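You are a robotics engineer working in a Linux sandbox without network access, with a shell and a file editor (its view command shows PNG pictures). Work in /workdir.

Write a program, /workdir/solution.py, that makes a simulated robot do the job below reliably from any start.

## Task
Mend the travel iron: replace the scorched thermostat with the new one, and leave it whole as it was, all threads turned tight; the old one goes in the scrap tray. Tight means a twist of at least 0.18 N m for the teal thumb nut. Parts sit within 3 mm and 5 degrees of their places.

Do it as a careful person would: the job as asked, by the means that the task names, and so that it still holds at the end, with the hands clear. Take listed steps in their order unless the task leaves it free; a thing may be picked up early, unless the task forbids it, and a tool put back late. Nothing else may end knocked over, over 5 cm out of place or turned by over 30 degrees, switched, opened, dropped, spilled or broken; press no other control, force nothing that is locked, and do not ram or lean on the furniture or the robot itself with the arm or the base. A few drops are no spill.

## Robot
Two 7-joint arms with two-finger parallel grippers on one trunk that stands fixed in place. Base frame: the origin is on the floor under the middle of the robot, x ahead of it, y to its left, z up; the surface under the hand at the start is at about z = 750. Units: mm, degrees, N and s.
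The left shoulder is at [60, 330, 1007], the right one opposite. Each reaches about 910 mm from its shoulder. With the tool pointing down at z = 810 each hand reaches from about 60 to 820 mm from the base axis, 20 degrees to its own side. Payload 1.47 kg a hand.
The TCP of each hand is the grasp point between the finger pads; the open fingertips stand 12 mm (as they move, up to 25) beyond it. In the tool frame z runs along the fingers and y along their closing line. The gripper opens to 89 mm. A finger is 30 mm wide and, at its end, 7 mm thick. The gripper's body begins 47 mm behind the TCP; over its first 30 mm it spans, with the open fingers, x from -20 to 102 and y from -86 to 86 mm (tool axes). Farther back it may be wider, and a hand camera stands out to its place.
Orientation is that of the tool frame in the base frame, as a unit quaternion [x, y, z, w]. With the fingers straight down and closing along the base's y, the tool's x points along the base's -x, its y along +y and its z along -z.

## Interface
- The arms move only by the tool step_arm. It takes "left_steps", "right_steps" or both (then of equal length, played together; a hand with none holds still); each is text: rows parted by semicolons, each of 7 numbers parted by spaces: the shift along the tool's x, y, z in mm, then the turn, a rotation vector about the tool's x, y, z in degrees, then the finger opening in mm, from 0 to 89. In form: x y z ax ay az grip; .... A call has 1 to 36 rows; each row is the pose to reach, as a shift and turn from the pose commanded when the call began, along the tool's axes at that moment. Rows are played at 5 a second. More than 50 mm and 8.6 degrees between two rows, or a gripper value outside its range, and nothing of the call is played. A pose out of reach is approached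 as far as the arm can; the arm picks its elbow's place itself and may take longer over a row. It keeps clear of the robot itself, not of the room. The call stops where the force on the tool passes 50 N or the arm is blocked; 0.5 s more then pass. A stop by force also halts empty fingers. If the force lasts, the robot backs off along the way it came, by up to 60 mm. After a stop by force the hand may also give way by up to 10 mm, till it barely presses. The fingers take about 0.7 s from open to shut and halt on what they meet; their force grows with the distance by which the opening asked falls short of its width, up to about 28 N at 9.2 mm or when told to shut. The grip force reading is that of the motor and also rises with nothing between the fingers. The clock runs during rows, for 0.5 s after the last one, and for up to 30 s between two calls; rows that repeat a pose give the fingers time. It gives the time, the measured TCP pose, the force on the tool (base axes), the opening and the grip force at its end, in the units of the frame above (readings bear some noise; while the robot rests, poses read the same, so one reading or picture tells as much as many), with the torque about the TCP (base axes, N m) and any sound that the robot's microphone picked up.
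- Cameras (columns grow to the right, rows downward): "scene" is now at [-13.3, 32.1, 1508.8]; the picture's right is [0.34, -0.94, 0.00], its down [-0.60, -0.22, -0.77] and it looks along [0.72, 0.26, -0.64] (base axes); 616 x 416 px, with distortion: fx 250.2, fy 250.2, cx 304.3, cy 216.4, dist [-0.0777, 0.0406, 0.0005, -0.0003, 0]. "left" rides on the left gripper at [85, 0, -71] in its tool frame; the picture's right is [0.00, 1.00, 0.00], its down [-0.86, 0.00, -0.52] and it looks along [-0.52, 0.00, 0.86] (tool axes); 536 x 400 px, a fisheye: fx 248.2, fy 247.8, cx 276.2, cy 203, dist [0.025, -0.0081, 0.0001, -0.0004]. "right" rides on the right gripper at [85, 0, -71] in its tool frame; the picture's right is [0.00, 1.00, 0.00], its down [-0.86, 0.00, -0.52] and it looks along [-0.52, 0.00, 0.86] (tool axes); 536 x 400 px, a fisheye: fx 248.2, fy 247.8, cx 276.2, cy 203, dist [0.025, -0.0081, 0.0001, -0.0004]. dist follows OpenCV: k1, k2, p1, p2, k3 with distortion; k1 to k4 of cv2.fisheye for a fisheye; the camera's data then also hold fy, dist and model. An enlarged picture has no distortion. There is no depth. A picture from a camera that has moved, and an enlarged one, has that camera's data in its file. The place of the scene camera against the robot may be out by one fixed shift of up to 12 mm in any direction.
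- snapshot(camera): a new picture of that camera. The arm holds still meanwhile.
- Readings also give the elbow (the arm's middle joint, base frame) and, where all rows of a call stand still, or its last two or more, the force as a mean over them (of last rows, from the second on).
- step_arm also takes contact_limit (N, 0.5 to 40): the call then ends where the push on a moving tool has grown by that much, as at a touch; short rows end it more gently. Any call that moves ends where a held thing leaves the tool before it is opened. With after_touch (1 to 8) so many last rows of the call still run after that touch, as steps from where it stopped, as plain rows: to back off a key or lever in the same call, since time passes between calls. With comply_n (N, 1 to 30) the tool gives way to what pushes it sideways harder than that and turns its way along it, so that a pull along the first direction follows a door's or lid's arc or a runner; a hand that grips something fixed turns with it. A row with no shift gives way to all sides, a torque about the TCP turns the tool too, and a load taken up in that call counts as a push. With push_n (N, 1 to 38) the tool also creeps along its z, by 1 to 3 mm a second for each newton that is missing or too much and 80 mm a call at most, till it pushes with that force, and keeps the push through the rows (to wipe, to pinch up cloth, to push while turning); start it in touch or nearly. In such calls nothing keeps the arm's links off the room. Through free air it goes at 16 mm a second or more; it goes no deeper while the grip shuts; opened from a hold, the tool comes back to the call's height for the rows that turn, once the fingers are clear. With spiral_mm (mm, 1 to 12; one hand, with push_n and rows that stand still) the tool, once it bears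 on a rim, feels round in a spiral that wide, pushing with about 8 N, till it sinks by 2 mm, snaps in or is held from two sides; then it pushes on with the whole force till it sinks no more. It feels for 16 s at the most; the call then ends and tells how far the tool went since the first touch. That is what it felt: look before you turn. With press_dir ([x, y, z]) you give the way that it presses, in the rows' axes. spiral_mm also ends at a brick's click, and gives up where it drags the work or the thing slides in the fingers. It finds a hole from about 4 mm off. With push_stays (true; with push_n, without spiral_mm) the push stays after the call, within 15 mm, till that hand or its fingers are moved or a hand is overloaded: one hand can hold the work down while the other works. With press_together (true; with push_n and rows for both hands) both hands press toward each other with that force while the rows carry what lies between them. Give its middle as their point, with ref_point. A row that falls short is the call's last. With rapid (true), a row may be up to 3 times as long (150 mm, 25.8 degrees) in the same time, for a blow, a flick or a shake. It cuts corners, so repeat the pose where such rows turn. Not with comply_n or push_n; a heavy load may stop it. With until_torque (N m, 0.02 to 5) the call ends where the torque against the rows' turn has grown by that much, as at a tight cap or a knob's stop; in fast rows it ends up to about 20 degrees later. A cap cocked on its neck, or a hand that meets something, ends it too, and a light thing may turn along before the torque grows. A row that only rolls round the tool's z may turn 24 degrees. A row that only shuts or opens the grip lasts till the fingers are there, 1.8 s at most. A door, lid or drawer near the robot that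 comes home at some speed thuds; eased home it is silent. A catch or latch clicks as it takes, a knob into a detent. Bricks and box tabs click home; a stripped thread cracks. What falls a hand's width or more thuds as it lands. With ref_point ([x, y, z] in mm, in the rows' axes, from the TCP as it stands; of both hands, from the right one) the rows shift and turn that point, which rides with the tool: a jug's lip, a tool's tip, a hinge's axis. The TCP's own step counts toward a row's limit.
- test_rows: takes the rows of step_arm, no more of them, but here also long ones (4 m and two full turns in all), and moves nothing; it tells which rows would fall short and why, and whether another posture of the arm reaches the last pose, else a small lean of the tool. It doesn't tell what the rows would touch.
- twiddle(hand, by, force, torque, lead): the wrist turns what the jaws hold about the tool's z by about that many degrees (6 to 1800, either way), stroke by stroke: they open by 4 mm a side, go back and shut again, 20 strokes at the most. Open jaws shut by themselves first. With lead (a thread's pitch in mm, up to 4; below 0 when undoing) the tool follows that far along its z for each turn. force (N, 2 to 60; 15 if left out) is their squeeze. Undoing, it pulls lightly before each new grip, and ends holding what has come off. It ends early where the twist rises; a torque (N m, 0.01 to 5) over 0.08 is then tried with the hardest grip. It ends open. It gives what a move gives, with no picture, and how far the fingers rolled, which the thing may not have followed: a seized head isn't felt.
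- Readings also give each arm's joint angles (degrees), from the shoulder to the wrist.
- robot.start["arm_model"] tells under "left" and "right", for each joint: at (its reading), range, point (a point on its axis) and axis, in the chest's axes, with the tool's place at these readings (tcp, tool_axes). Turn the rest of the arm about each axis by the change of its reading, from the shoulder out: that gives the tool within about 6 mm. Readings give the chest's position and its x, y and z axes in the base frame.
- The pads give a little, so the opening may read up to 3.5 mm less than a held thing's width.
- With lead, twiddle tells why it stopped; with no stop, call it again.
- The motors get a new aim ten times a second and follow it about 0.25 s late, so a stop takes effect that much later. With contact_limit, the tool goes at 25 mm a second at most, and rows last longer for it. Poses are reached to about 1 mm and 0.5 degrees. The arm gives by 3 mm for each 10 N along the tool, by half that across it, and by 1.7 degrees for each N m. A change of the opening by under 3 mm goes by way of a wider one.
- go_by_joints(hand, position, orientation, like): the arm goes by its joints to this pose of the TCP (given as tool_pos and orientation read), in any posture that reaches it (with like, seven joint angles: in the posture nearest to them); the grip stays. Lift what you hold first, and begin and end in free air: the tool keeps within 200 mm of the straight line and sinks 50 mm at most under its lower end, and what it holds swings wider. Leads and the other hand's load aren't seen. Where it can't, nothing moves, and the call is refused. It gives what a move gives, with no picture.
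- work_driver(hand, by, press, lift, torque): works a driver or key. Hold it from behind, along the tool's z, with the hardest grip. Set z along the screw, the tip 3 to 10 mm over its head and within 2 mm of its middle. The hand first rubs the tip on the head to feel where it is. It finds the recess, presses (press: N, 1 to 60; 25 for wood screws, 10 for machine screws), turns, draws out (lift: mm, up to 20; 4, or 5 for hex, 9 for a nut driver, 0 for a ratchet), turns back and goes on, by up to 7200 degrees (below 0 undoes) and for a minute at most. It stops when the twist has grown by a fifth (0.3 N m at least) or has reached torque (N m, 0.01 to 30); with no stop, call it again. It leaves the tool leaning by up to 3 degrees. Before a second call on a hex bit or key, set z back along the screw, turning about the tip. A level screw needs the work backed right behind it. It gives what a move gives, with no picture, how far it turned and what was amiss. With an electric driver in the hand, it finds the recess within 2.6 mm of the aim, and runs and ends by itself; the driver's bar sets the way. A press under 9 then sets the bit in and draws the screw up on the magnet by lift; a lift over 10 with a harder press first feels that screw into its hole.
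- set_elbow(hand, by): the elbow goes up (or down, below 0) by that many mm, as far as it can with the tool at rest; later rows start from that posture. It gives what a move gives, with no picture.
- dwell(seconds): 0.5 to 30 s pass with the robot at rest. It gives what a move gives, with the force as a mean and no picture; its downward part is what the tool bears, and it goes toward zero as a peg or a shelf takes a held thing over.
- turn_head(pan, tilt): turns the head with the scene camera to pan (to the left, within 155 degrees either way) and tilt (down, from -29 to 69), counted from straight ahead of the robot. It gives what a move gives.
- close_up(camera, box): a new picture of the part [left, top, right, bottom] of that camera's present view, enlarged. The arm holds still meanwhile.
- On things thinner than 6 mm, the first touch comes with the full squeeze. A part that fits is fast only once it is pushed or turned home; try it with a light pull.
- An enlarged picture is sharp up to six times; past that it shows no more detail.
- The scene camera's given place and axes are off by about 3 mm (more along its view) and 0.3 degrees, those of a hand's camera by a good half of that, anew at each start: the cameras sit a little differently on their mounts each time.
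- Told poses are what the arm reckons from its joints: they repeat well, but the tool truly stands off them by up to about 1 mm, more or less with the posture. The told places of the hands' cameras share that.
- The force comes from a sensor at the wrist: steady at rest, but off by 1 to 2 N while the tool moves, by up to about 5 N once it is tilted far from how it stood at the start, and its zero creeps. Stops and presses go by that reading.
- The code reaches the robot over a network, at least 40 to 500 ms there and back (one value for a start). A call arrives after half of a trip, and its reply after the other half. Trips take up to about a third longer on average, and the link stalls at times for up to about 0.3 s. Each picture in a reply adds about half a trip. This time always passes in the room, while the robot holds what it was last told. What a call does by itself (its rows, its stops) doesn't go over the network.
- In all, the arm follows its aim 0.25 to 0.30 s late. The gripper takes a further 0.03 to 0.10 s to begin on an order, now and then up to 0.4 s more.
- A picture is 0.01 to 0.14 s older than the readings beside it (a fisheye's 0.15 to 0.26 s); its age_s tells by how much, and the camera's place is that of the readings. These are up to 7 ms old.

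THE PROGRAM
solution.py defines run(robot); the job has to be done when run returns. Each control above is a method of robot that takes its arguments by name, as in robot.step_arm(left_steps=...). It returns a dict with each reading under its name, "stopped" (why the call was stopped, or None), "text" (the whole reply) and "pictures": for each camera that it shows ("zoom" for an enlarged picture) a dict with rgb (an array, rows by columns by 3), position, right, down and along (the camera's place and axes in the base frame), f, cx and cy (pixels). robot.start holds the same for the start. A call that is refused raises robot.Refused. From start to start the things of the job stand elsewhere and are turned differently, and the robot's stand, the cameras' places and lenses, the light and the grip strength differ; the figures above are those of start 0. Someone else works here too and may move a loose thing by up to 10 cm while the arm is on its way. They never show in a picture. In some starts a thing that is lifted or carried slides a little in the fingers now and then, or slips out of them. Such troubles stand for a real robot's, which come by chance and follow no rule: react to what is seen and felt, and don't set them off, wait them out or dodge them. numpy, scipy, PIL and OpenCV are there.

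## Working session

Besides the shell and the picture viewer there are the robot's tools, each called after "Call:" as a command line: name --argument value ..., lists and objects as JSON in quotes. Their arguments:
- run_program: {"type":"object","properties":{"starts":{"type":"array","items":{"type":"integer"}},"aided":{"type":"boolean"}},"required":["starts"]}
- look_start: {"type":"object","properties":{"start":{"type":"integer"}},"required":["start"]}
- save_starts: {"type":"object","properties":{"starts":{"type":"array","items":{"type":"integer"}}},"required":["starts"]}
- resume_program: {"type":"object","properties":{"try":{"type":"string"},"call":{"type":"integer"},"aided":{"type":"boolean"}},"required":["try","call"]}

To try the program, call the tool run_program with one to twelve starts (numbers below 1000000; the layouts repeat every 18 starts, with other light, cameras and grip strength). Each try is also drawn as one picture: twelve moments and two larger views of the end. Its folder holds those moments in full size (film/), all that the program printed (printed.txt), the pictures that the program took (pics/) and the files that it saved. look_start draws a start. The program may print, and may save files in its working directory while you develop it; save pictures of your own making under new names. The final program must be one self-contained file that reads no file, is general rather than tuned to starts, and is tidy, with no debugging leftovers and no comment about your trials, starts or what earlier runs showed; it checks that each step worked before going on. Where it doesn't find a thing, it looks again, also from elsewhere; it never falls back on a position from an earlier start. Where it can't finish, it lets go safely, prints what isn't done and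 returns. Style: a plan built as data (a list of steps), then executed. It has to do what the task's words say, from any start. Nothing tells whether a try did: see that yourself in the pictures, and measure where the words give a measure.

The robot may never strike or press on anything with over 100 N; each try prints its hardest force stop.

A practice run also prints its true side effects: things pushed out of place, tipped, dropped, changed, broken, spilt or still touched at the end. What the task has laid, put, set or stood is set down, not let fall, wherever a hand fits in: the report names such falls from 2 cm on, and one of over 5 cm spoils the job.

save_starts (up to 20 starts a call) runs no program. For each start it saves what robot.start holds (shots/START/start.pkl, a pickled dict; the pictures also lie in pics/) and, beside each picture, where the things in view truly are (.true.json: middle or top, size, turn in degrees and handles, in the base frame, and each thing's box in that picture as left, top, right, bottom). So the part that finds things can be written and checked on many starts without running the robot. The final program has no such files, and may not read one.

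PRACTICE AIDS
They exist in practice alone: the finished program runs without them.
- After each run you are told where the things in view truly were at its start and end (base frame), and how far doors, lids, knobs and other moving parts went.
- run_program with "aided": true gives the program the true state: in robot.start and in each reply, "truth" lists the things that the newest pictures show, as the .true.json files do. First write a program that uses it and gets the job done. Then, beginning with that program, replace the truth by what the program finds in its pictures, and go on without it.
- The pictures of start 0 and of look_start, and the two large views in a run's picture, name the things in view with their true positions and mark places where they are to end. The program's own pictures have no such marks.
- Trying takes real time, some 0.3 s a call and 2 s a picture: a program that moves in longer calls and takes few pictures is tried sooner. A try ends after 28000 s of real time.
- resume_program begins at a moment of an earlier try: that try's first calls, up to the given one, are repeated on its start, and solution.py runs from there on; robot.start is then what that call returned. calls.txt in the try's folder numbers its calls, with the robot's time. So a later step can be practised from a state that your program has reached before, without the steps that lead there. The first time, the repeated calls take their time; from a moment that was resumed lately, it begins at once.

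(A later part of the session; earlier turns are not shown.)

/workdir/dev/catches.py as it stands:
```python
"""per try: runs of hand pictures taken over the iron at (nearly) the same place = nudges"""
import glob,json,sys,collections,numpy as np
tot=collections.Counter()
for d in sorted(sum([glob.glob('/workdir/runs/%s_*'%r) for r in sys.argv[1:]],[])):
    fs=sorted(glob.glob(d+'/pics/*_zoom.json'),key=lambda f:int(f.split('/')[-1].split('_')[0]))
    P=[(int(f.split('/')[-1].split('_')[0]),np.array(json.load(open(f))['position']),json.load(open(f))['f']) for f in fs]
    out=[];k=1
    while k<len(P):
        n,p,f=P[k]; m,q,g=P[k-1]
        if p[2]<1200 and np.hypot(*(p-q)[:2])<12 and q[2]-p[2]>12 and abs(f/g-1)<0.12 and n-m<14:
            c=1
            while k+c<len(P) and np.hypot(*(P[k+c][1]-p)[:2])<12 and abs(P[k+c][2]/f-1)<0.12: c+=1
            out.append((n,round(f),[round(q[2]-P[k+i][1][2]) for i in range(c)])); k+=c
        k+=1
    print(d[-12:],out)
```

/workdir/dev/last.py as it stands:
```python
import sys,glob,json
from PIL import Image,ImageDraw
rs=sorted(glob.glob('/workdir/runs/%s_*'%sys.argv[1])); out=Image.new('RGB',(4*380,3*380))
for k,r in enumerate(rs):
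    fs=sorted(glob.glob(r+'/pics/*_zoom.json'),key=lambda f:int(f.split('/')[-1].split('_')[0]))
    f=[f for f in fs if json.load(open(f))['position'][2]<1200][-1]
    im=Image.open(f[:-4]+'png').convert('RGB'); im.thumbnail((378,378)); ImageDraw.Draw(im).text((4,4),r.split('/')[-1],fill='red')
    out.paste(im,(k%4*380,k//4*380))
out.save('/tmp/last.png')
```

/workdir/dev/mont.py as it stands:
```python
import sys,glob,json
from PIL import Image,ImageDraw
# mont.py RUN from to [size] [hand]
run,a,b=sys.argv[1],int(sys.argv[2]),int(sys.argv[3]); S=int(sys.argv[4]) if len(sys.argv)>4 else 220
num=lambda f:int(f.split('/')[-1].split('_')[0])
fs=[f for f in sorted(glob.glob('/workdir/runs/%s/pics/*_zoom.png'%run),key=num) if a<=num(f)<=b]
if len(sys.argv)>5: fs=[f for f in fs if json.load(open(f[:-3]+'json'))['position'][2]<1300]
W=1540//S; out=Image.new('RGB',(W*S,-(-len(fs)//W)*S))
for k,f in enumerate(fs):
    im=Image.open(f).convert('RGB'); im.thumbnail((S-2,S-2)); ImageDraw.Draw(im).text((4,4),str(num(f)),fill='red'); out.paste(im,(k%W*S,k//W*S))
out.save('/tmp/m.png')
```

Call:
run_program --starts '[296,297,298,299,300,301,302,303,304,305,306,307]'

```text
start 296: the program ran to its end; ended at 1271 s after 524 calls; force stops 0; side effects: none; picture: runs/031_start296/film.png
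truly, at the start (base frame, mm): new thermostat middle [665.0, -35.0, 770.0], turned 41.0 degrees; teal iron skirt middle [693.0, 152.0, 780.0], turned -90.0 degrees; grey heat wheel middle [693.0, 130.0, 805.0], turned -90.0 degrees; blue water tank middle [693.0, 193.0, 814.0], turned -90.0 degrees; white iron handle middle [693.0, 133.0, 828.0], turned -90.0 degrees; teal thumb nut middle [693.0, 182.0, 867.0], turned -90.0 degrees; scrap tray top [813.0, -100.0, 754.0], turned -90.0 degrees
truly, at the end (base frame, mm): new thermostat middle [694.0, 129.0, 790.0], turned 89.0 degrees; teal iron skirt middle [694.0, 151.0, 780.0], turned -90.0 degrees; grey heat wheel middle [694.0, 128.0, 805.0], turned -89.0 degrees; blue water tank middle [694.0, 192.0, 814.0], turned -90.0 degrees; white iron handle middle [693.0, 132.0, 828.0], turned -90.0 degrees; teal thumb nut middle [694.0, 181.0, 867.0], turned 41.0 degrees; scorched thermostat middle [814.0, -114.0, 774.0], turned 0.0 degrees; scrap tray top [813.0, -100.0, 754.0], turned -90.0 degrees
The iron is mended.

start 297: the program ran to its end; ended at 1176 s after 527 calls; force stops 0; side effects: none; picture: runs/031_start297/film.png
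truly, at the start (base frame, mm): new thermostat middle [552.0, -85.0, 770.0], turned 171.0 degrees; teal iron skirt middle [693.0, 102.0, 780.0], turned -90.0 degrees; grey heat wheel middle [693.0, 80.0, 805.0], turned -90.0 degrees; blue water tank middle [693.0, 143.0, 814.0], turned -90.0 degrees; white iron handle middle [693.0, 83.0, 828.0], turned -90.0 degrees; teal thumb nut middle [693.0, 132.0, 867.0], turned -90.0 degrees; scrap tray top [813.0, -150.0, 754.0], turned -90.0 degrees
truly, at the end (base frame, mm): new thermostat middle [694.0, 79.0, 790.0], turned 90.0 degrees; teal iron skirt middle [694.0, 101.0, 780.0], turned -90.0 degrees; grey heat wheel middle [694.0, 79.0, 805.0], turned -90.0 degrees; blue water tank middle [694.0, 143.0, 814.0], turned -90.0 degrees; white iron handle middle [693.0, 83.0, 828.0], turned -90.0 degrees; teal thumb nut middle [694.0, 132.0, 867.0], turned 40.0 degrees; scorched thermostat middle [814.0, -151.0, 774.0], turned 0.0 degrees; scrap tray top [813.0, -150.0, 754.0], turned -90.0 degrees
The iron is mended.

start 298: the program ran to its end; ended at 945 s after 452 calls; force stops 0; side effects: none; picture: runs/031_start298/film.png
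truly, at the start (base frame, mm): new thermostat middle [435.0, -146.0, 770.0], turned -148.0 degrees; teal iron skirt middle [543.0, 52.0, 780.0], turned -90.0 degrees; grey heat wheel middle [543.0, 30.0, 805.0], turned -90.0 degrees; blue water tank middle [543.0, 93.0, 814.0], turned -90.0 degrees; white iron handle middle [543.0, 33.0, 828.0], turned -90.0 degrees; teal thumb nut middle [543.0, 82.0, 867.0], turned -90.0 degrees; scrap tray top [484.0, -244.0, 754.0], turned -93.0 degrees; iron soleplate middle [543.0, 52.0, 813.0], turned -90.0 degrees; scrap tray middle [484.0, -244.0, 762.0], turned -93.0 degrees
truly, at the end (base frame, mm): new thermostat middle [544.0, 29.0, 790.0], turned -90.0 degrees; teal iron skirt middle [543.0, 52.0, 780.0], turned -90.0 degrees; grey heat wheel middle [544.0, 29.0, 805.0], turned -90.0 degrees; blue water tank middle [544.0, 93.0, 814.0], turned -90.0 degrees; white iron handle middle [543.0, 32.0, 828.0], turned -90.0 degrees; teal thumb nut middle [544.0, 82.0, 867.0], turned 44.0 degrees; scorched thermostat middle [485.0, -230.0, 774.0], turned -94.0 degrees; scrap tray top [484.0, -244.0, 754.0], turned -93.0 degrees
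The iron is mended.

start 299: the program ran to its end; ended at 1070 s after 457 calls; force stops 0; side effects: none; picture: runs/031_start299/film.png
truly, at the start (base frame, mm): new thermostat middle [520.0, 47.0, 770.0], turned -131.0 degrees; teal iron skirt middle [643.0, 202.0, 780.0], turned -90.0 degrees; grey heat wheel middle [643.0, 180.0, 805.0], turned -90.0 degrees; blue water tank middle [643.0, 243.0, 814.0], turned -90.0 degrees; white iron handle middle [643.0, 183.0, 828.0], turned -90.0 degrees; teal thumb nut middle [643.0, 232.0, 867.0], turned -90.0 degrees; scrap tray top [661.0, -16.0, 754.0], turned -9.0 degrees; scrap tray middle [661.0, -16.0, 762.0], turned -9.0 degrees
truly, at the end (base frame, mm): new thermostat middle [643.0, 179.0, 790.0], turned -90.0 degrees; teal iron skirt middle [643.0, 201.0, 780.0], turned -90.0 degrees; grey heat wheel middle [644.0, 179.0, 805.0], turned -90.0 degrees; white iron handle middle [643.0, 182.0, 828.0], turned -90.0 degrees; teal thumb nut middle [643.0, 231.0, 867.0], turned 37.0 degrees; scorched thermostat middle [662.0, -17.0, 774.0], turned -99.0 degrees; scrap tray top [661.0, -16.0, 754.0], turned -9.0 degrees
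The iron is mended.

start 300: the program ran to its end; ended at 1132 s after 501 calls; force stops 0; side effects: none; picture: runs/031_start300/film.png
truly, at the start (base frame, mm): new thermostat middle [655.0, -86.0, 770.0], turned 107.0 degrees; teal iron skirt middle [643.0, 102.0, 780.0], turned -90.0 degrees; grey heat wheel middle [643.0, 80.0, 805.0], turned -90.0 degrees; blue water tank middle [643.0, 143.0, 814.0], turned -90.0 degrees; white iron handle middle [643.0, 83.0, 828.0], turned -90.0 degrees; teal thumb nut middle [643.0, 132.0, 867.0], turned -90.0 degrees; scrap tray top [578.0, -189.0, 754.0], turned -129.0 degrees; iron soleplate middle [643.0, 102.0, 813.0], turned -90.0 degrees
truly, at the end (base frame, mm): new thermostat middle [643.0, 80.0, 790.0], turned 89.0 degrees; teal iron skirt middle [644.0, 102.0, 780.0], turned -91.0 degrees; grey heat wheel middle [644.0, 80.0, 805.0], turned -90.0 degrees; blue water tank middle [644.0, 144.0, 814.0], turned -90.0 degrees; white iron handle middle [643.0, 83.0, 828.0], turned -90.0 degrees; teal thumb nut middle [644.0, 132.0, 867.0], turned 43.0 degrees; scorched thermostat middle [577.0, -190.0, 774.0], turned -40.0 degrees; scrap tray top [578.0, -189.0, 754.0], turned -129.0 degrees
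The iron is mended.

start 301: the program ran to its end; ended at 1190 s after 511 calls; force stops 0; side effects: none; picture: runs/031_start301/film.png
truly, at the start (base frame, mm): new thermostat middle [518.0, -227.0, 770.0], turned 135.0 degrees; teal iron skirt middle [693.0, 52.0, 780.0], turned -90.0 degrees; grey heat wheel middle [693.0, 30.0, 805.0], turned -90.0 degrees; blue water tank middle [693.0, 93.0, 814.0], turned -90.0 degrees; white iron handle middle [693.0, 33.0, 828.0], turned -90.0 degrees; teal thumb nut middle [693.0, 82.0, 867.0], turned -90.0 degrees; scrap tray top [559.0, -22.0, 754.0], turned 50.0 degrees; scrap tray middle [559.0, -22.0, 762.0], turned 50.0 degrees; iron soleplate middle [693.0, 52.0, 813.0], turned -90.0 degrees
truly, at the end (base frame, mm): new thermostat middle [693.0, 29.0, 790.0], turned 90.0 degrees; teal iron skirt middle [693.0, 51.0, 780.0], turned -90.0 degrees; grey heat wheel middle [694.0, 29.0, 805.0], turned -90.0 degrees; blue water tank middle [693.0, 92.0, 814.0], turned -90.0 degrees; white iron handle middle [693.0, 32.0, 828.0], turned -90.0 degrees; teal thumb nut middle [693.0, 81.0, 867.0], turned 49.0 degrees; scorched thermostat middle [559.0, -23.0, 774.0], turned -40.0 degrees; scrap tray top [559.0, -22.0, 754.0], turned 50.0 degrees
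The iron is mended.

start 302: the program ran to its end; ended at 1003 s after 483 calls; force stops 0; side effects: none; picture: runs/031_start302/film.png
truly, at the start (base frame, mm): new thermostat middle [516.0, -154.0, 770.0], turned 113.0 degrees; teal iron skirt middle [543.0, 202.0, 780.0], turned -90.0 degrees; grey heat wheel middle [543.0, 180.0, 805.0], turned -90.0 degrees; blue water tank middle [543.0, 243.0, 814.0], turned -90.0 degrees; white iron handle middle [543.0, 183.0, 828.0], turned -90.0 degrees; teal thumb nut middle [543.0, 232.0, 867.0], turned -90.0 degrees; scrap tray top [663.0, -50.0, 754.0], turned -90.0 degrees; iron soleplate middle [543.0, 202.0, 813.0], turned -90.0 degrees; scrap tray middle [663.0, -50.0, 762.0], turned -90.0 degrees
truly, at the end (base frame, mm): new thermostat middle [543.0, 179.0, 790.0], turned 90.0 degrees; teal iron skirt middle [543.0, 202.0, 780.0], turned -90.0 degrees; grey heat wheel middle [543.0, 180.0, 805.0], turned -90.0 degrees; blue water tank middle [543.0, 243.0, 814.0], turned -90.0 degrees; white iron handle middle [543.0, 183.0, 828.0], turned -90.0 degrees; teal thumb nut middle [543.0, 232.0, 867.0], turned 10.0 degrees; scorched thermostat middle [663.0, -36.0, 774.0], turned -90.0 degrees; scrap tray top [663.0, -50.0, 754.0], turned -90.0 degrees
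Trying again: the skirt is not where it should be.
The iron is mended.

start 303: the program ran to its end; ended at 983 s after 486 calls; force stops 0; side effects: none; picture: runs/031_start303/film.png
truly, at the start (base frame, mm): new thermostat middle [543.0, -115.0, 770.0], turned -48.0 degrees; teal iron skirt middle [543.0, 52.0, 780.0], turned -90.0 degrees; grey heat wheel middle [543.0, 30.0, 805.0], turned -90.0 degrees; blue water tank middle [543.0, 93.0, 814.0], turned -90.0 degrees; white iron handle middle [543.0, 33.0, 828.0], turned -90.0 degrees; teal thumb nut middle [543.0, 82.0, 867.0], turned -90.0 degrees; scrap tray top [663.0, -200.0, 754.0], turned -90.0 degrees; iron soleplate middle [543.0, 52.0, 813.0], turned -90.0 degrees; scrap tray middle [663.0, -200.0, 762.0], turned -90.0 degrees
truly, at the end (base frame, mm): new thermostat middle [544.0, 30.0, 790.0], turned -90.0 degrees; teal iron skirt middle [543.0, 52.0, 780.0], turned -90.0 degrees; grey heat wheel middle [545.0, 29.0, 805.0], turned -90.0 degrees; blue water tank middle [543.0, 93.0, 814.0], turned -90.0 degrees; white iron handle middle [543.0, 33.0, 828.0], turned -90.0 degrees; teal thumb nut middle [544.0, 81.0, 867.0], turned 37.0 degrees; scorched thermostat middle [663.0, -201.0, 774.0], turned -90.0 degrees; scrap tray top [663.0, -200.0, 754.0], turned -90.0 degrees
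The iron is mended.

start 304: the program ran to its end; ended at 1133 s after 580 calls; force stops 0; side effects: none; picture: runs/031_start304/film.png
truly, at the start (base frame, mm): new thermostat middle [667.0, -65.0, 770.0], turned 113.0 degrees; teal iron skirt middle [693.0, 102.0, 780.0], turned -90.0 degrees; grey heat wheel middle [693.0, 80.0, 805.0], turned -90.0 degrees; blue water tank middle [693.0, 143.0, 814.0], turned -90.0 degrees; white iron handle middle [693.0, 83.0, 828.0], turned -90.0 degrees; teal thumb nut middle [693.0, 132.0, 867.0], turned -90.0 degrees; scrap tray top [536.0, -33.0, 754.0], turned -16.0 degrees; scrap tray middle [536.0, -33.0, 762.0], turned -16.0 degrees; iron soleplate middle [693.0, 102.0, 813.0], turned -90.0 degrees
truly, at the end (base frame, mm): new thermostat middle [694.0, 81.0, 790.0], turned 90.0 degrees; teal iron skirt middle [694.0, 103.0, 780.0], turned -90.0 degrees; grey heat wheel middle [695.0, 82.0, 805.0], turned -89.0 degrees; blue water tank middle [694.0, 144.0, 814.0], turned -89.0 degrees; white iron handle middle [693.0, 84.0, 828.0], turned -89.0 degrees; teal thumb nut middle [693.0, 133.0, 867.0], turned 61.0 degrees; scorched thermostat middle [537.0, -33.0, 774.0], turned -106.0 degrees; scrap tray top [536.0, -33.0, 754.0], turned -16.0 degrees
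The iron is mended.

start 305: the program ran to its end; ended at 1126 s after 445 calls; force stops 0; side effects: none; picture: runs/031_start305/film.png
truly, at the start (base frame, mm): new thermostat middle [655.0, 124.0, 770.0], turned 55.0 degrees; teal iron skirt middle [543.0, 102.0, 780.0], turned -90.0 degrees; grey heat wheel middle [543.0, 80.0, 805.0], turned -90.0 degrees; blue water tank middle [543.0, 143.0, 814.0], turned -90.0 degrees; white iron handle middle [543.0, 83.0, 828.0], turned -90.0 degrees; teal thumb nut middle [543.0, 132.0, 867.0], turned -90.0 degrees; scrap tray top [430.0, -183.0, 754.0], turned 139.0 degrees; scrap tray middle [430.0, -183.0, 762.0], turned 139.0 degrees; iron soleplate middle [543.0, 102.0, 813.0], turned -90.0 degrees
truly, at the end (base frame, mm): new thermostat middle [544.0, 79.0, 790.0], turned 89.0 degrees; teal iron skirt middle [544.0, 102.0, 780.0], turned -91.0 degrees; grey heat wheel middle [544.0, 79.0, 805.0], turned -90.0 degrees; blue water tank middle [544.0, 143.0, 814.0], turned -90.0 degrees; white iron handle middle [543.0, 83.0, 828.0], turned -90.0 degrees; teal thumb nut middle [544.0, 131.0, 867.0], turned 39.0 degrees; scorched thermostat middle [431.0, -183.0, 774.0], turned -131.0 degrees; scrap tray top [430.0, -183.0, 754.0], turned 139.0 degrees
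The iron is mended.

start 306: the program ran to its end; ended at 963 s after 445 calls; force stops 0; side effects: none; picture: runs/031_start306/film.png
truly, at the start (base frame, mm): new thermostat middle [461.0, -129.0, 770.0], turned 174.0 degrees; teal iron skirt middle [643.0, 152.0, 780.0], turned -90.0 degrees; grey heat wheel middle [643.0, 130.0, 805.0], turned -90.0 degrees; blue water tank middle [643.0, 193.0, 814.0], turned -90.0 degrees; white iron handle middle [643.0, 133.0, 828.0], turned -90.0 degrees; teal thumb nut middle [643.0, 182.0, 867.0], turned -90.0 degrees; scrap tray top [562.0, -122.0, 754.0], turned -2.0 degrees; iron soleplate middle [643.0, 152.0, 813.0], turned -90.0 degrees; scrap tray middle [562.0, -122.0, 762.0], turned -2.0 degrees
truly, at the end (base frame, mm): new thermostat middle [644.0, 130.0, 790.0], turned 90.0 degrees; teal iron skirt middle [644.0, 153.0, 780.0], turned -90.0 degrees; grey heat wheel middle [644.0, 131.0, 805.0], turned -89.0 degrees; blue water tank middle [643.0, 193.0, 814.0], turned -89.0 degrees; white iron handle middle [643.0, 133.0, 828.0], turned -90.0 degrees; teal thumb nut middle [643.0, 182.0, 867.0], turned 47.0 degrees; scorched thermostat middle [564.0, -122.0, 774.0], turned -92.0 degrees; scrap tray top [562.0, -122.0, 754.0], turned -2.0 degrees
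The iron is mended.

start 307: the program ran to its end; ended at 978 s after 472 calls; force stops 0; side effects: none; picture: runs/031_start307/film.png
truly, at the start (base frame, mm): new thermostat middle [583.0, 72.0, 770.0], turned 122.0 degrees; teal iron skirt middle [743.0, 202.0, 780.0], turned -90.0 degrees; grey heat wheel middle [743.0, 180.0, 805.0], turned -90.0 degrees; blue water tank middle [743.0, 243.0, 814.0], turned -90.0 degrees; white iron handle middle [743.0, 183.0, 828.0], turned -90.0 degrees; teal thumb nut middle [743.0, 232.0, 867.0], turned -90.0 degrees; scrap tray top [768.0, -19.0, 754.0], turned 123.0 degrees
truly, at the end (base frame, mm): new thermostat middle [743.0, 180.0, 790.0], turned 90.0 degrees; teal iron skirt middle [743.0, 203.0, 780.0], turned -90.0 degrees; grey heat wheel middle [744.0, 180.0, 805.0], turned -90.0 degrees; blue water tank middle [743.0, 243.0, 814.0], turned -90.0 degrees; white iron handle middle [743.0, 184.0, 828.0], turned -90.0 degrees; teal thumb nut middle [743.0, 233.0, 867.0], turned 43.0 degrees; scorched thermostat middle [761.0, -7.0, 774.0], turned -27.0 degrees; scrap tray top [768.0, -19.0, 754.0], turned 123.0 degrees
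The iron is mended.
```

```bash
cd /workdir; for d in runs/031_*; do echo -n "$(basename $d):$(grep -c twiddle $d/calls.txt)/$(awk '/twiddle/{n=0;next}{n++}END{print n}' $d/calls.txt) "; done; echo; python dev/straight.py 031 | sed 's/array//g;s/np.float64//g'; python dev/catches.py 031; python dev/last.py 031; for d in runs/031_start30[245]; do awk '{d=$2-p;p=$2} /twiddle/{printf "%.0f ",d}' $d/calls.txt; echo; done
```

```text
031_start296:11/37 031_start297:11/37 031_start298:11/37 031_start299:11/36 031_start300:11/37 031_start301:11/37 031_start302:11/36 031_start303:11/37 031_start304:11/77 031_start305:11/41 031_start306:11/37 031_start307:11/37 
031_start296 (([ 0.1, -0.5,  1.2]), ([693.1, 152.7]), (0.84)) -> (([ 0.2, -0.2, -0.2]), ([693.1, 153.1]), (0.85))
031_start297 (([ 0.3, -0.2,  1.7]), ([693.6, 101.7]), (0.86)) -> (([ 0.2, -0.1, -0.1]), ([693.7, 101.8]), (0.86))
031_start298 (([-0.2,  0.5,  1. ]), ([541.9,  52.8]), (0.85)) -> (([0. , 0. , 0.1]), ([542.3,  52.4]), (0.87))
031_start299 (([0.1, 0.7, 1.4]), ([642.9, 203.3]), (0.85)) -> (([-0. , -0.2, -0. ]), ([643.1, 202.5]), (0.85))
031_start300 (([-0.1,  0.6,  1. ]), ([646. , 102.7]), (0.79)) -> (([ 0.3,  0.1, -0.5]), ([645.8, 101.7]), (0.87))
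031_start301 (([0.3, 0.3, 1. ]), ([694.6,  51.9]), (0.85)) -> (([ 0.1, -0.2,  0.1]), ([694.4,  51.4]), (0.87))
031_start302 (([-0.1,  0. ,  1.4]), ([542.5, 200.8]), (0.86)) -> (([-0.1, -0. ,  0.1]), ([542.5, 201.1]), (0.89))
031_start303 (([0.2, 0.8, 1.3]), ([543.3,  53.3]), (0.81)) -> (([-0. , -0. ,  0.2]), ([543.1,  52.3]), (0.88))
031_start304 (([0.1, 0.6, 0.4]), ([695.2, 104.4]), (0.71)) -> (([0.4, 0.4, 0.3]), ([695.5, 104.4]), (0.76))
031_start305 (([-0.2,  1. ,  1.2]), ([543.4, 104.6]), (0.78)) -> (([ 0.3, -0.1, -0.2]), ([543.8, 103. ]), (0.87))
031_start306 (([-0. ,  0.5,  1. ]), ([645.9, 150.2]), (0.75)) -> (([0.1, 0.1, 0.2]), ([645.4, 149.2]), (0.83))
031_start307 (([-0.1,  0.6,  1. ]), ([745.4, 204. ]), (0.79)) -> (([0.1, 0.2, 0.1]), ([745.2, 203.4]), (0.84))
031_start296 [(367, 317, [62]), (434, 598, [34, 34]), (476, 375, [31]), (511, 1006, [29])]
031_start297 [(472, 374, [35, 35])]
031_start298 []
031_start299 [(365, 595, [21]), (435, 1012, [27, 27])]
031_start300 [(333, 317, [63]), (399, 600, [22, 32, 32, 32, 32]), (483, 1011, [28])]
031_start301 [(361, 316, [62]), (463, 376, [36])]
031_start302 [(328, 309, [56]), (399, 592, [33, 33])]
031_start303 []
031_start304 [(426, 597, [23, 33, 33]), (475, 375, [53, 52, 53, 52, 50])]
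031_start305 [(221, 802, [52]), (389, 367, [33]), (424, 990, [27])]
031_start306 [(348, 586, [32, 32, 32]), (424, 985, [27])]
031_start307 []
66 76 31 27 28 28 28 28 28 15 12 
67 77 31 28 29 29 28 29 29 15 12 
67 62 45 29 28 29 29 29 29 17 12 
```

View /tmp/last.png

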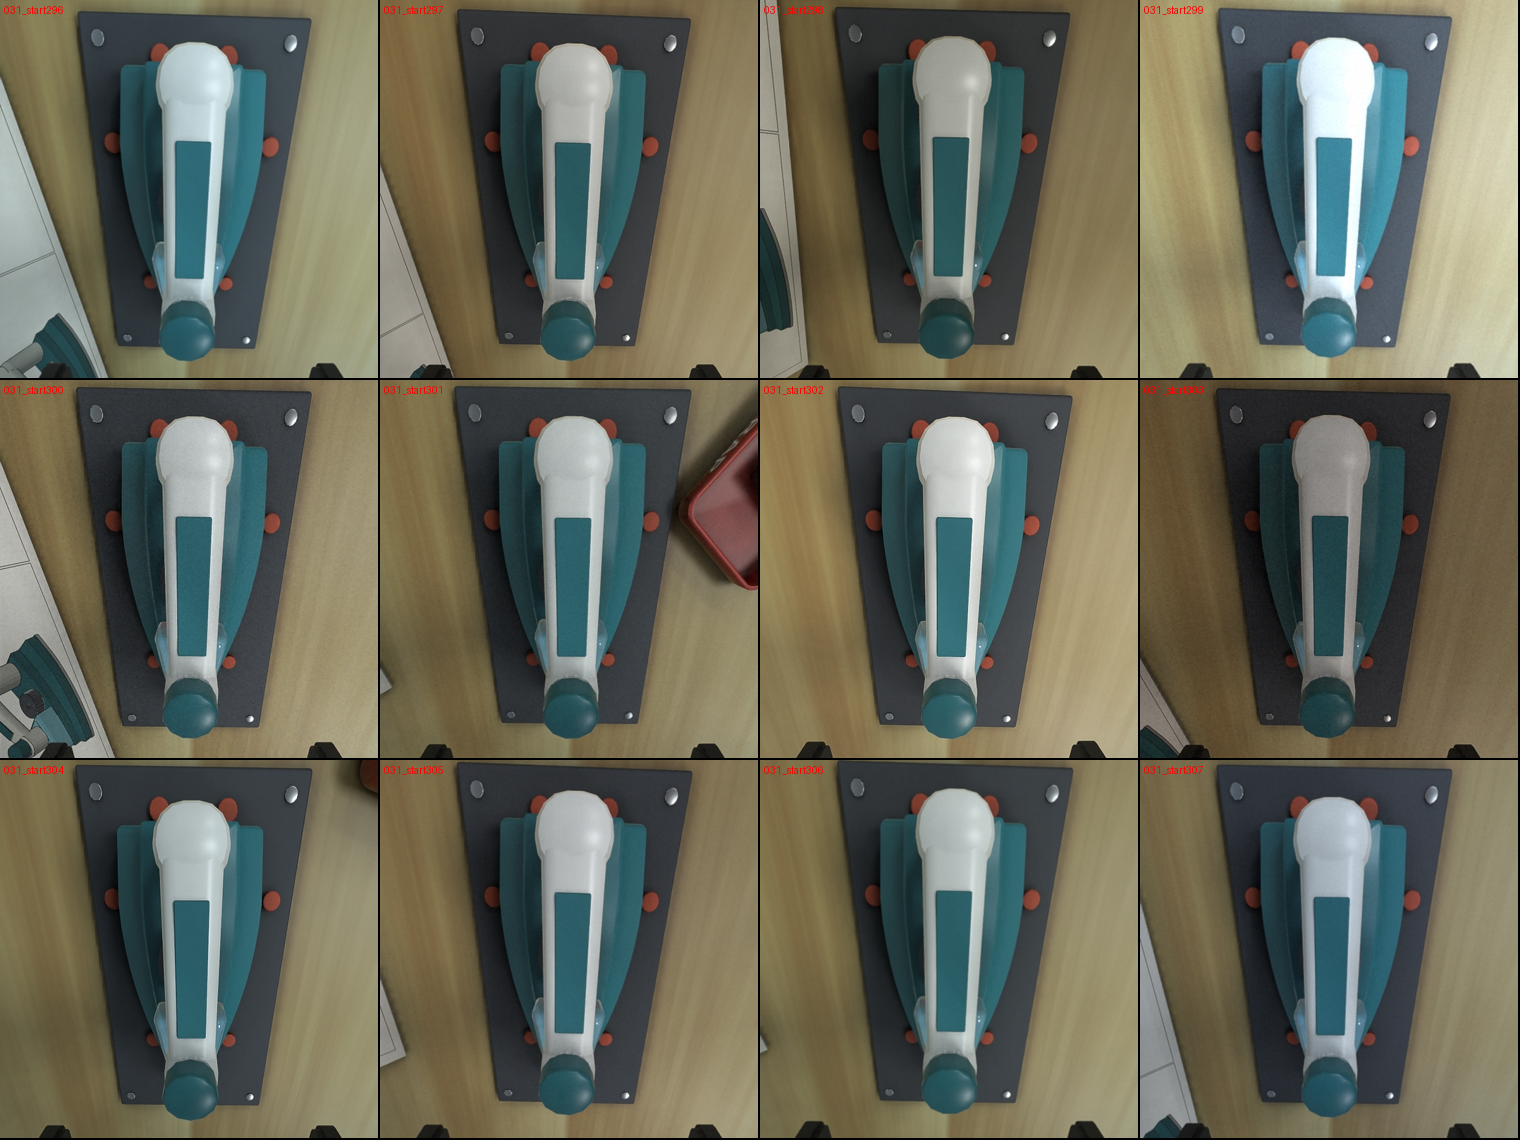

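Call:
run_program --starts '[308,309,310,311,312,313,4321,17005,52348,130777,604212,999983]'

```text
start 308: the program ran to its end; ended at 941 s after 433 calls; force stops 0; side effects: none; picture: runs/032_start308/film.png
truly, at the start (base frame, mm): new thermostat middle [591.0, -13.0, 770.0], turned 118.0 degrees; teal iron skirt middle [693.0, 202.0, 780.0], turned -90.0 degrees; grey heat wheel middle [693.0, 180.0, 805.0], turned -90.0 degrees; blue water tank middle [693.0, 243.0, 814.0], turned -90.0 degrees; white iron handle middle [693.0, 183.0, 828.0], turned -90.0 degrees; teal thumb nut middle [693.0, 232.0, 867.0], turned -90.0 degrees; scrap tray top [714.0, 13.0, 754.0], turned -158.0 degrees; iron soleplate middle [693.0, 202.0, 813.0], turned -90.0 degrees
truly, at the end (base frame, mm): new thermostat middle [693.0, 180.0, 790.0], turned 90.0 degrees; teal iron skirt middle [693.0, 202.0, 780.0], turned -90.0 degrees; grey heat wheel middle [694.0, 180.0, 805.0], turned -90.0 degrees; blue water tank middle [693.0, 243.0, 814.0], turned -90.0 degrees; white iron handle middle [693.0, 183.0, 828.0], turned -90.0 degrees; teal thumb nut middle [693.0, 232.0, 867.0], turned 46.0 degrees; scorched thermostat middle [702.0, 7.0, 774.0], turned -68.0 degrees; scrap tray top [714.0, 13.0, 754.0], turned -158.0 degrees
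The iron is mended.

start 309: the program ran to its end; ended at 1138 s after 499 calls; force stops 0; side effects: none; picture: runs/032_start309/film.png
truly, at the start (base frame, mm): new thermostat middle [657.0, -37.0, 770.0], turned 79.0 degrees; teal iron skirt middle [643.0, 152.0, 780.0], turned -90.0 degrees; grey heat wheel middle [643.0, 130.0, 805.0], turned -90.0 degrees; blue water tank middle [643.0, 193.0, 814.0], turned -90.0 degrees; white iron handle middle [643.0, 133.0, 828.0], turned -90.0 degrees; teal thumb nut middle [643.0, 182.0, 867.0], turned -90.0 degrees; scrap tray top [763.0, -100.0, 754.0], turned -90.0 degrees; iron soleplate middle [643.0, 152.0, 813.0], turned -90.0 degrees
truly, at the end (base frame, mm): new thermostat middle [643.0, 130.0, 790.0], turned 90.0 degrees; teal iron skirt middle [644.0, 152.0, 780.0], turned -90.0 degrees; grey heat wheel middle [644.0, 130.0, 805.0], turned -89.0 degrees; blue water tank middle [643.0, 193.0, 814.0], turned -89.0 degrees; white iron handle middle [643.0, 133.0, 828.0], turned -90.0 degrees; teal thumb nut middle [643.0, 182.0, 867.0], turned 48.0 degrees; scorched thermostat middle [763.0, -99.0, 774.0], turned 0.0 degrees; scrap tray top [763.0, -100.0, 754.0], turned -90.0 degrees
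The iron is mended.

start 310: the program ran to its end; ended at 1068 s after 528 calls; force stops 0; side effects: none; picture: runs/032_start310/film.png
truly, at the start (base frame, mm): new thermostat middle [698.0, -103.0, 770.0], turned -28.0 degrees; teal iron skirt middle [693.0, 152.0, 780.0], turned -90.0 degrees; grey heat wheel middle [693.0, 130.0, 805.0], turned -90.0 degrees; blue water tank middle [693.0, 193.0, 814.0], turned -90.0 degrees; white iron handle middle [693.0, 133.0, 828.0], turned -90.0 degrees; teal thumb nut middle [693.0, 182.0, 867.0], turned -90.0 degrees; scrap tray top [586.0, -123.0, 754.0], turned -120.0 degrees; scrap tray middle [586.0, -123.0, 762.0], turned -120.0 degrees
truly, at the end (base frame, mm): new thermostat middle [694.0, 131.0, 790.0], turned -90.0 degrees; teal iron skirt middle [694.0, 153.0, 780.0], turned -90.0 degrees; grey heat wheel middle [694.0, 130.0, 805.0], turned -89.0 degrees; blue water tank middle [693.0, 194.0, 814.0], turned -90.0 degrees; white iron handle middle [693.0, 134.0, 828.0], turned -90.0 degrees; teal thumb nut middle [693.0, 183.0, 867.0], turned 13.0 degrees; scorched thermostat middle [586.0, -124.0, 774.0], turned -30.0 degrees; scrap tray top [586.0, -123.0, 754.0], turned -120.0 degrees
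The iron is mended.

start 311: the program ran to its end; ended at 1023 s after 420 calls; force stops 0; side effects: none; picture: runs/032_start311/film.png
truly, at the start (base frame, mm): new thermostat middle [426.0, 11.0, 770.0], turned 41.0 degrees; teal iron skirt middle [593.0, 202.0, 780.0], turned -90.0 degrees; grey heat wheel middle [593.0, 180.0, 805.0], turned -90.0 degrees; blue water tank middle [593.0, 243.0, 814.0], turned -90.0 degrees; white iron handle middle [593.0, 183.0, 828.0], turned -90.0 degrees; teal thumb nut middle [593.0, 232.0, 867.0], turned -90.0 degrees; scrap tray top [529.0, -90.0, 754.0], turned 99.0 degrees; scrap tray middle [529.0, -90.0, 762.0], turned 99.0 degrees; iron soleplate middle [593.0, 202.0, 813.0], turned -90.0 degrees
truly, at the end (base frame, mm): new thermostat middle [594.0, 179.0, 790.0], turned 90.0 degrees; teal iron skirt middle [593.0, 201.0, 780.0], turned -90.0 degrees; grey heat wheel middle [594.0, 178.0, 805.0], turned -89.0 degrees; blue water tank middle [593.0, 242.0, 814.0], turned -89.0 degrees; white iron handle middle [593.0, 182.0, 828.0], turned -89.0 degrees; teal thumb nut middle [593.0, 231.0, 867.0], turned 44.0 degrees; scorched thermostat middle [530.0, -91.0, 774.0], turned -81.0 degrees; scrap tray top [529.0, -90.0, 754.0], turned 99.0 degrees
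The iron is mended.

start 312: the program ran to its end; ended at 1103 s after 495 calls; force stops 0; side effects: none; picture: runs/032_start312/film.png
truly, at the start (base frame, mm): new thermostat middle [624.0, -52.0, 770.0], turned 168.0 degrees; teal iron skirt middle [643.0, 102.0, 780.0], turned -90.0 degrees; grey heat wheel middle [643.0, 80.0, 805.0], turned -90.0 degrees; blue water tank middle [643.0, 143.0, 814.0], turned -90.0 degrees; white iron handle middle [643.0, 83.0, 828.0], turned -90.0 degrees; teal thumb nut middle [643.0, 132.0, 867.0], turned -90.0 degrees; scrap tray top [650.0, -153.0, 754.0], turned 93.0 degrees; iron soleplate middle [643.0, 102.0, 813.0], turned -90.0 degrees
truly, at the end (base frame, mm): new thermostat middle [644.0, 80.0, 790.0], turned 89.0 degrees; teal iron skirt middle [644.0, 102.0, 780.0], turned -91.0 degrees; grey heat wheel middle [644.0, 80.0, 805.0], turned -90.0 degrees; blue water tank middle [644.0, 144.0, 814.0], turned -90.0 degrees; white iron handle middle [643.0, 83.0, 828.0], turned -90.0 degrees; teal thumb nut middle [644.0, 132.0, 867.0], turned 40.0 degrees; scorched thermostat middle [651.0, -153.0, 774.0], turned -87.0 degrees; scrap tray top [650.0, -153.0, 754.0], turned 93.0 degrees
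The iron is mended.

start 313: the program ran to its end; ended at 1271 s after 516 calls; force stops 0; side effects: none; picture: runs/032_start313/film.png
truly, at the start (base frame, mm): new thermostat middle [618.0, 34.0, 770.0], turned -56.0 degrees; teal iron skirt middle [593.0, 202.0, 780.0], turned -90.0 degrees; grey heat wheel middle [593.0, 180.0, 805.0], turned -90.0 degrees; blue water tank middle [593.0, 243.0, 814.0], turned -90.0 degrees; white iron handle middle [593.0, 183.0, 828.0], turned -90.0 degrees; teal thumb nut middle [593.0, 232.0, 867.0], turned -90.0 degrees; scrap tray top [713.0, -50.0, 754.0], turned -90.0 degrees; iron soleplate middle [593.0, 202.0, 813.0], turned -90.0 degrees
truly, at the end (base frame, mm): new thermostat middle [593.0, 179.0, 790.0], turned -90.0 degrees; teal iron skirt middle [593.0, 202.0, 780.0], turned -90.0 degrees; grey heat wheel middle [593.0, 179.0, 805.0], turned -91.0 degrees; blue water tank middle [593.0, 243.0, 814.0], turned -90.0 degrees; white iron handle middle [592.0, 182.0, 828.0], turned -90.0 degrees; teal thumb nut middle [593.0, 231.0, 867.0], turned 38.0 degrees; scorched thermostat middle [713.0, -65.0, 774.0], turned -90.0 degrees; scrap tray top [713.0, -50.0, 754.0], turned -90.0 degrees
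The iron is mended.

start 4321: the program ran to its end; ended at 1103 s after 534 calls; force stops 0; side effects: none; picture: runs/032_start4321/film.png
truly, at the start (base frame, mm): new thermostat middle [583.0, 71.0, 770.0], turned 122.0 degrees; teal iron skirt middle [743.0, 202.0, 780.0], turned -90.0 degrees; grey heat wheel middle [743.0, 180.0, 805.0], turned -90.0 degrees; blue water tank middle [743.0, 243.0, 814.0], turned -90.0 degrees; white iron handle middle [743.0, 183.0, 828.0], turned -90.0 degrees; teal thumb nut middle [743.0, 232.0, 867.0], turned -90.0 degrees; scrap tray top [768.0, -19.0, 754.0], turned 123.0 degrees
truly, at the end (base frame, mm): new thermostat middle [744.0, 180.0, 790.0], turned 90.0 degrees; teal iron skirt middle [744.0, 202.0, 780.0], turned -90.0 degrees; grey heat wheel middle [745.0, 179.0, 805.0], turned -89.0 degrees; blue water tank middle [744.0, 243.0, 814.0], turned -90.0 degrees; white iron handle middle [744.0, 182.0, 828.0], turned -90.0 degrees; teal thumb nut middle [744.0, 232.0, 867.0], turned 63.0 degrees; scorched thermostat middle [761.0, -7.0, 774.0], turned -27.0 degrees; scrap tray top [768.0, -19.0, 754.0], turned 123.0 degrees
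Trying again: the left arm stopped on its way: out of reach.
The iron is mended.

start 17005: the program ran to its end; ended at 932 s after 440 calls; force stops 0; side effects: none; picture: runs/032_start17005/film.png
truly, at the start (base frame, mm): new thermostat middle [518.0, -227.0, 770.0], turned 135.0 degrees; teal iron skirt middle [693.0, 52.0, 780.0], turned -90.0 degrees; grey heat wheel middle [693.0, 30.0, 805.0], turned -90.0 degrees; blue water tank middle [693.0, 93.0, 814.0], turned -90.0 degrees; white iron handle middle [693.0, 33.0, 828.0], turned -90.0 degrees; teal thumb nut middle [693.0, 82.0, 867.0], turned -90.0 degrees; scrap tray top [559.0, -22.0, 754.0], turned 50.0 degrees; scrap tray middle [559.0, -22.0, 762.0], turned 50.0 degrees
truly, at the end (base frame, mm): new thermostat middle [693.0, 31.0, 790.0], turned 90.0 degrees; teal iron skirt middle [693.0, 53.0, 780.0], turned -90.0 degrees; grey heat wheel middle [693.0, 30.0, 805.0], turned -90.0 degrees; blue water tank middle [692.0, 94.0, 814.0], turned -90.0 degrees; white iron handle middle [692.0, 34.0, 828.0], turned -90.0 degrees; teal thumb nut middle [693.0, 83.0, 867.0], turned 37.0 degrees; scorched thermostat middle [560.0, -22.0, 774.0], turned -40.0 degrees; scrap tray top [559.0, -22.0, 754.0], turned 50.0 degrees
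The iron is mended.

start 52348: the program ran to its end; ended at 1220 s after 639 calls; force stops 0; side effects: none; picture: runs/032_start52348/film.png
truly, at the start (base frame, mm): new thermostat middle [698.0, -102.0, 770.0], turned -28.0 degrees; teal iron skirt middle [693.0, 152.0, 780.0], turned -90.0 degrees; grey heat wheel middle [693.0, 130.0, 805.0], turned -90.0 degrees; white iron handle middle [693.0, 133.0, 828.0], turned -90.0 degrees; teal thumb nut middle [693.0, 182.0, 867.0], turned -90.0 degrees; scrap tray top [586.0, -123.0, 754.0], turned -120.0 degrees; scrap tray middle [586.0, -123.0, 762.0], turned -120.0 degrees
truly, at the end (base frame, mm): teal iron skirt middle [694.0, 153.0, 780.0], turned -90.0 degrees; grey heat wheel middle [694.0, 131.0, 805.0], turned -88.0 degrees; white iron handle middle [693.0, 134.0, 828.0], turned -90.0 degrees; teal thumb nut middle [693.0, 183.0, 867.0], turned 47.0 degrees; scorched thermostat middle [586.0, -124.0, 774.0], turned -30.0 degrees; scrap tray top [586.0, -123.0, 754.0], turned -120.0 degrees
Trying again: the left arm stopped on its way: stopped in row 20 (left hand): the held thing left the tool; the commanded pose is now the measured one.
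Trying again: the fingers did not shut on the heat wheel.
Trying again: the left arm stopped on its way: stopped in row 17 (left hand): the held thing left the tool; the commanded pose is now the measured one.
The iron is mended.

start 130777: the program ran to its end; ended at 1090 s after 507 calls; force stops 0; side effects: none; picture: runs/032_start130777/film.png
truly, at the start (base frame, mm): new thermostat middle [618.0, 34.0, 770.0], turned -56.0 degrees; teal iron skirt middle [593.0, 202.0, 780.0], turned -90.0 degrees; grey heat wheel middle [593.0, 180.0, 805.0], turned -90.0 degrees; blue water tank middle [593.0, 243.0, 814.0], turned -90.0 degrees; white iron handle middle [593.0, 183.0, 828.0], turned -90.0 degrees; teal thumb nut middle [593.0, 232.0, 867.0], turned -90.0 degrees; scrap tray top [713.0, -50.0, 754.0], turned -90.0 degrees; iron soleplate middle [593.0, 202.0, 813.0], turned -90.0 degrees
truly, at the end (base frame, mm): new thermostat middle [594.0, 180.0, 790.0], turned -90.0 degrees; teal iron skirt middle [594.0, 202.0, 780.0], turned -90.0 degrees; grey heat wheel middle [594.0, 180.0, 805.0], turned -89.0 degrees; blue water tank middle [594.0, 243.0, 814.0], turned -90.0 degrees; white iron handle middle [593.0, 183.0, 828.0], turned -90.0 degrees; teal thumb nut middle [594.0, 232.0, 867.0], turned 46.0 degrees; scorched thermostat middle [713.0, -65.0, 774.0], turned -90.0 degrees; scrap tray top [713.0, -50.0, 754.0], turned -90.0 degrees
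The iron is mended.

start 604212: the program ran to its end; ended at 1100 s after 537 calls; force stops 0; side effects: none; picture: runs/032_start604212/film.png
truly, at the start (base frame, mm): new thermostat middle [624.0, -52.0, 770.0], turned 168.0 degrees; teal iron skirt middle [643.0, 102.0, 780.0], turned -90.0 degrees; grey heat wheel middle [643.0, 80.0, 805.0], turned -90.0 degrees; blue water tank middle [643.0, 143.0, 814.0], turned -90.0 degrees; white iron handle middle [643.0, 83.0, 828.0], turned -90.0 degrees; teal thumb nut middle [643.0, 132.0, 867.0], turned -90.0 degrees; scrap tray top [650.0, -153.0, 754.0], turned 93.0 degrees; scrap tray middle [650.0, -153.0, 762.0], turned 93.0 degrees
truly, at the end (base frame, mm): new thermostat middle [644.0, 79.0, 790.0], turned 90.0 degrees; teal iron skirt middle [643.0, 102.0, 780.0], turned -90.0 degrees; grey heat wheel middle [644.0, 79.0, 805.0], turned -89.0 degrees; blue water tank middle [643.0, 143.0, 814.0], turned -89.0 degrees; white iron handle middle [643.0, 83.0, 828.0], turned -90.0 degrees; teal thumb nut middle [643.0, 132.0, 867.0], turned 37.0 degrees; scorched thermostat middle [651.0, -154.0, 774.0], turned -87.0 degrees; scrap tray top [650.0, -153.0, 754.0], turned 93.0 degrees
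Trying again: the handle slipped out of the fingers.
The iron is mended.

start 999983: the program ran to its end; ended at 969 s after 450 calls; force stops 0; side effects: none; picture: runs/032_start999983/film.png
truly, at the start (base frame, mm): new thermostat middle [520.0, 46.0, 770.0], turned -131.0 degrees; teal iron skirt middle [643.0, 202.0, 780.0], turned -90.0 degrees; grey heat wheel middle [643.0, 180.0, 805.0], turned -90.0 degrees; blue water tank middle [643.0, 243.0, 814.0], turned -90.0 degrees; white iron handle middle [643.0, 183.0, 828.0], turned -90.0 degrees; teal thumb nut middle [643.0, 232.0, 867.0], turned -90.0 degrees; scrap tray top [661.0, -16.0, 754.0], turned -9.0 degrees
truly, at the end (base frame, mm): new thermostat middle [643.0, 179.0, 790.0], turned -90.0 degrees; teal iron skirt middle [643.0, 201.0, 780.0], turned -90.0 degrees; grey heat wheel middle [643.0, 179.0, 805.0], turned -90.0 degrees; blue water tank middle [643.0, 243.0, 814.0], turned -89.0 degrees; white iron handle middle [643.0, 182.0, 828.0], turned -90.0 degrees; teal thumb nut middle [643.0, 231.0, 867.0], turned 33.0 degrees; scorched thermostat middle [662.0, -17.0, 774.0], turned -99.0 degrees; scrap tray top [661.0, -16.0, 754.0], turned -9.0 degrees
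The iron is mended.
```

```bash
cd /workdir; for d in runs/032_*; do echo -n "$(basename $d):$(grep -c twiddle $d/calls.txt)/$(awk '/twiddle/{n=0;next}{n++}END{print n}' $d/calls.txt) "; done; python dev/mont.py 032_start52348 50 700 140 hand && cp /tmp/m.png /tmp/ma.png; python dev/mont.py 032_start4321 0 700 110 && cp /tmp/m.png /tmp/mb.png
```

```text
032_start130777:11/40 032_start17005:11/19 032_start308:11/37 032_start309:11/37 032_start310:11/37 032_start311:11/16 032_start312:11/37 032_start313:11/54 032_start4321:11/37 032_start52348:11/37 032_start604212:11/37 032_start999983:11/36 
```

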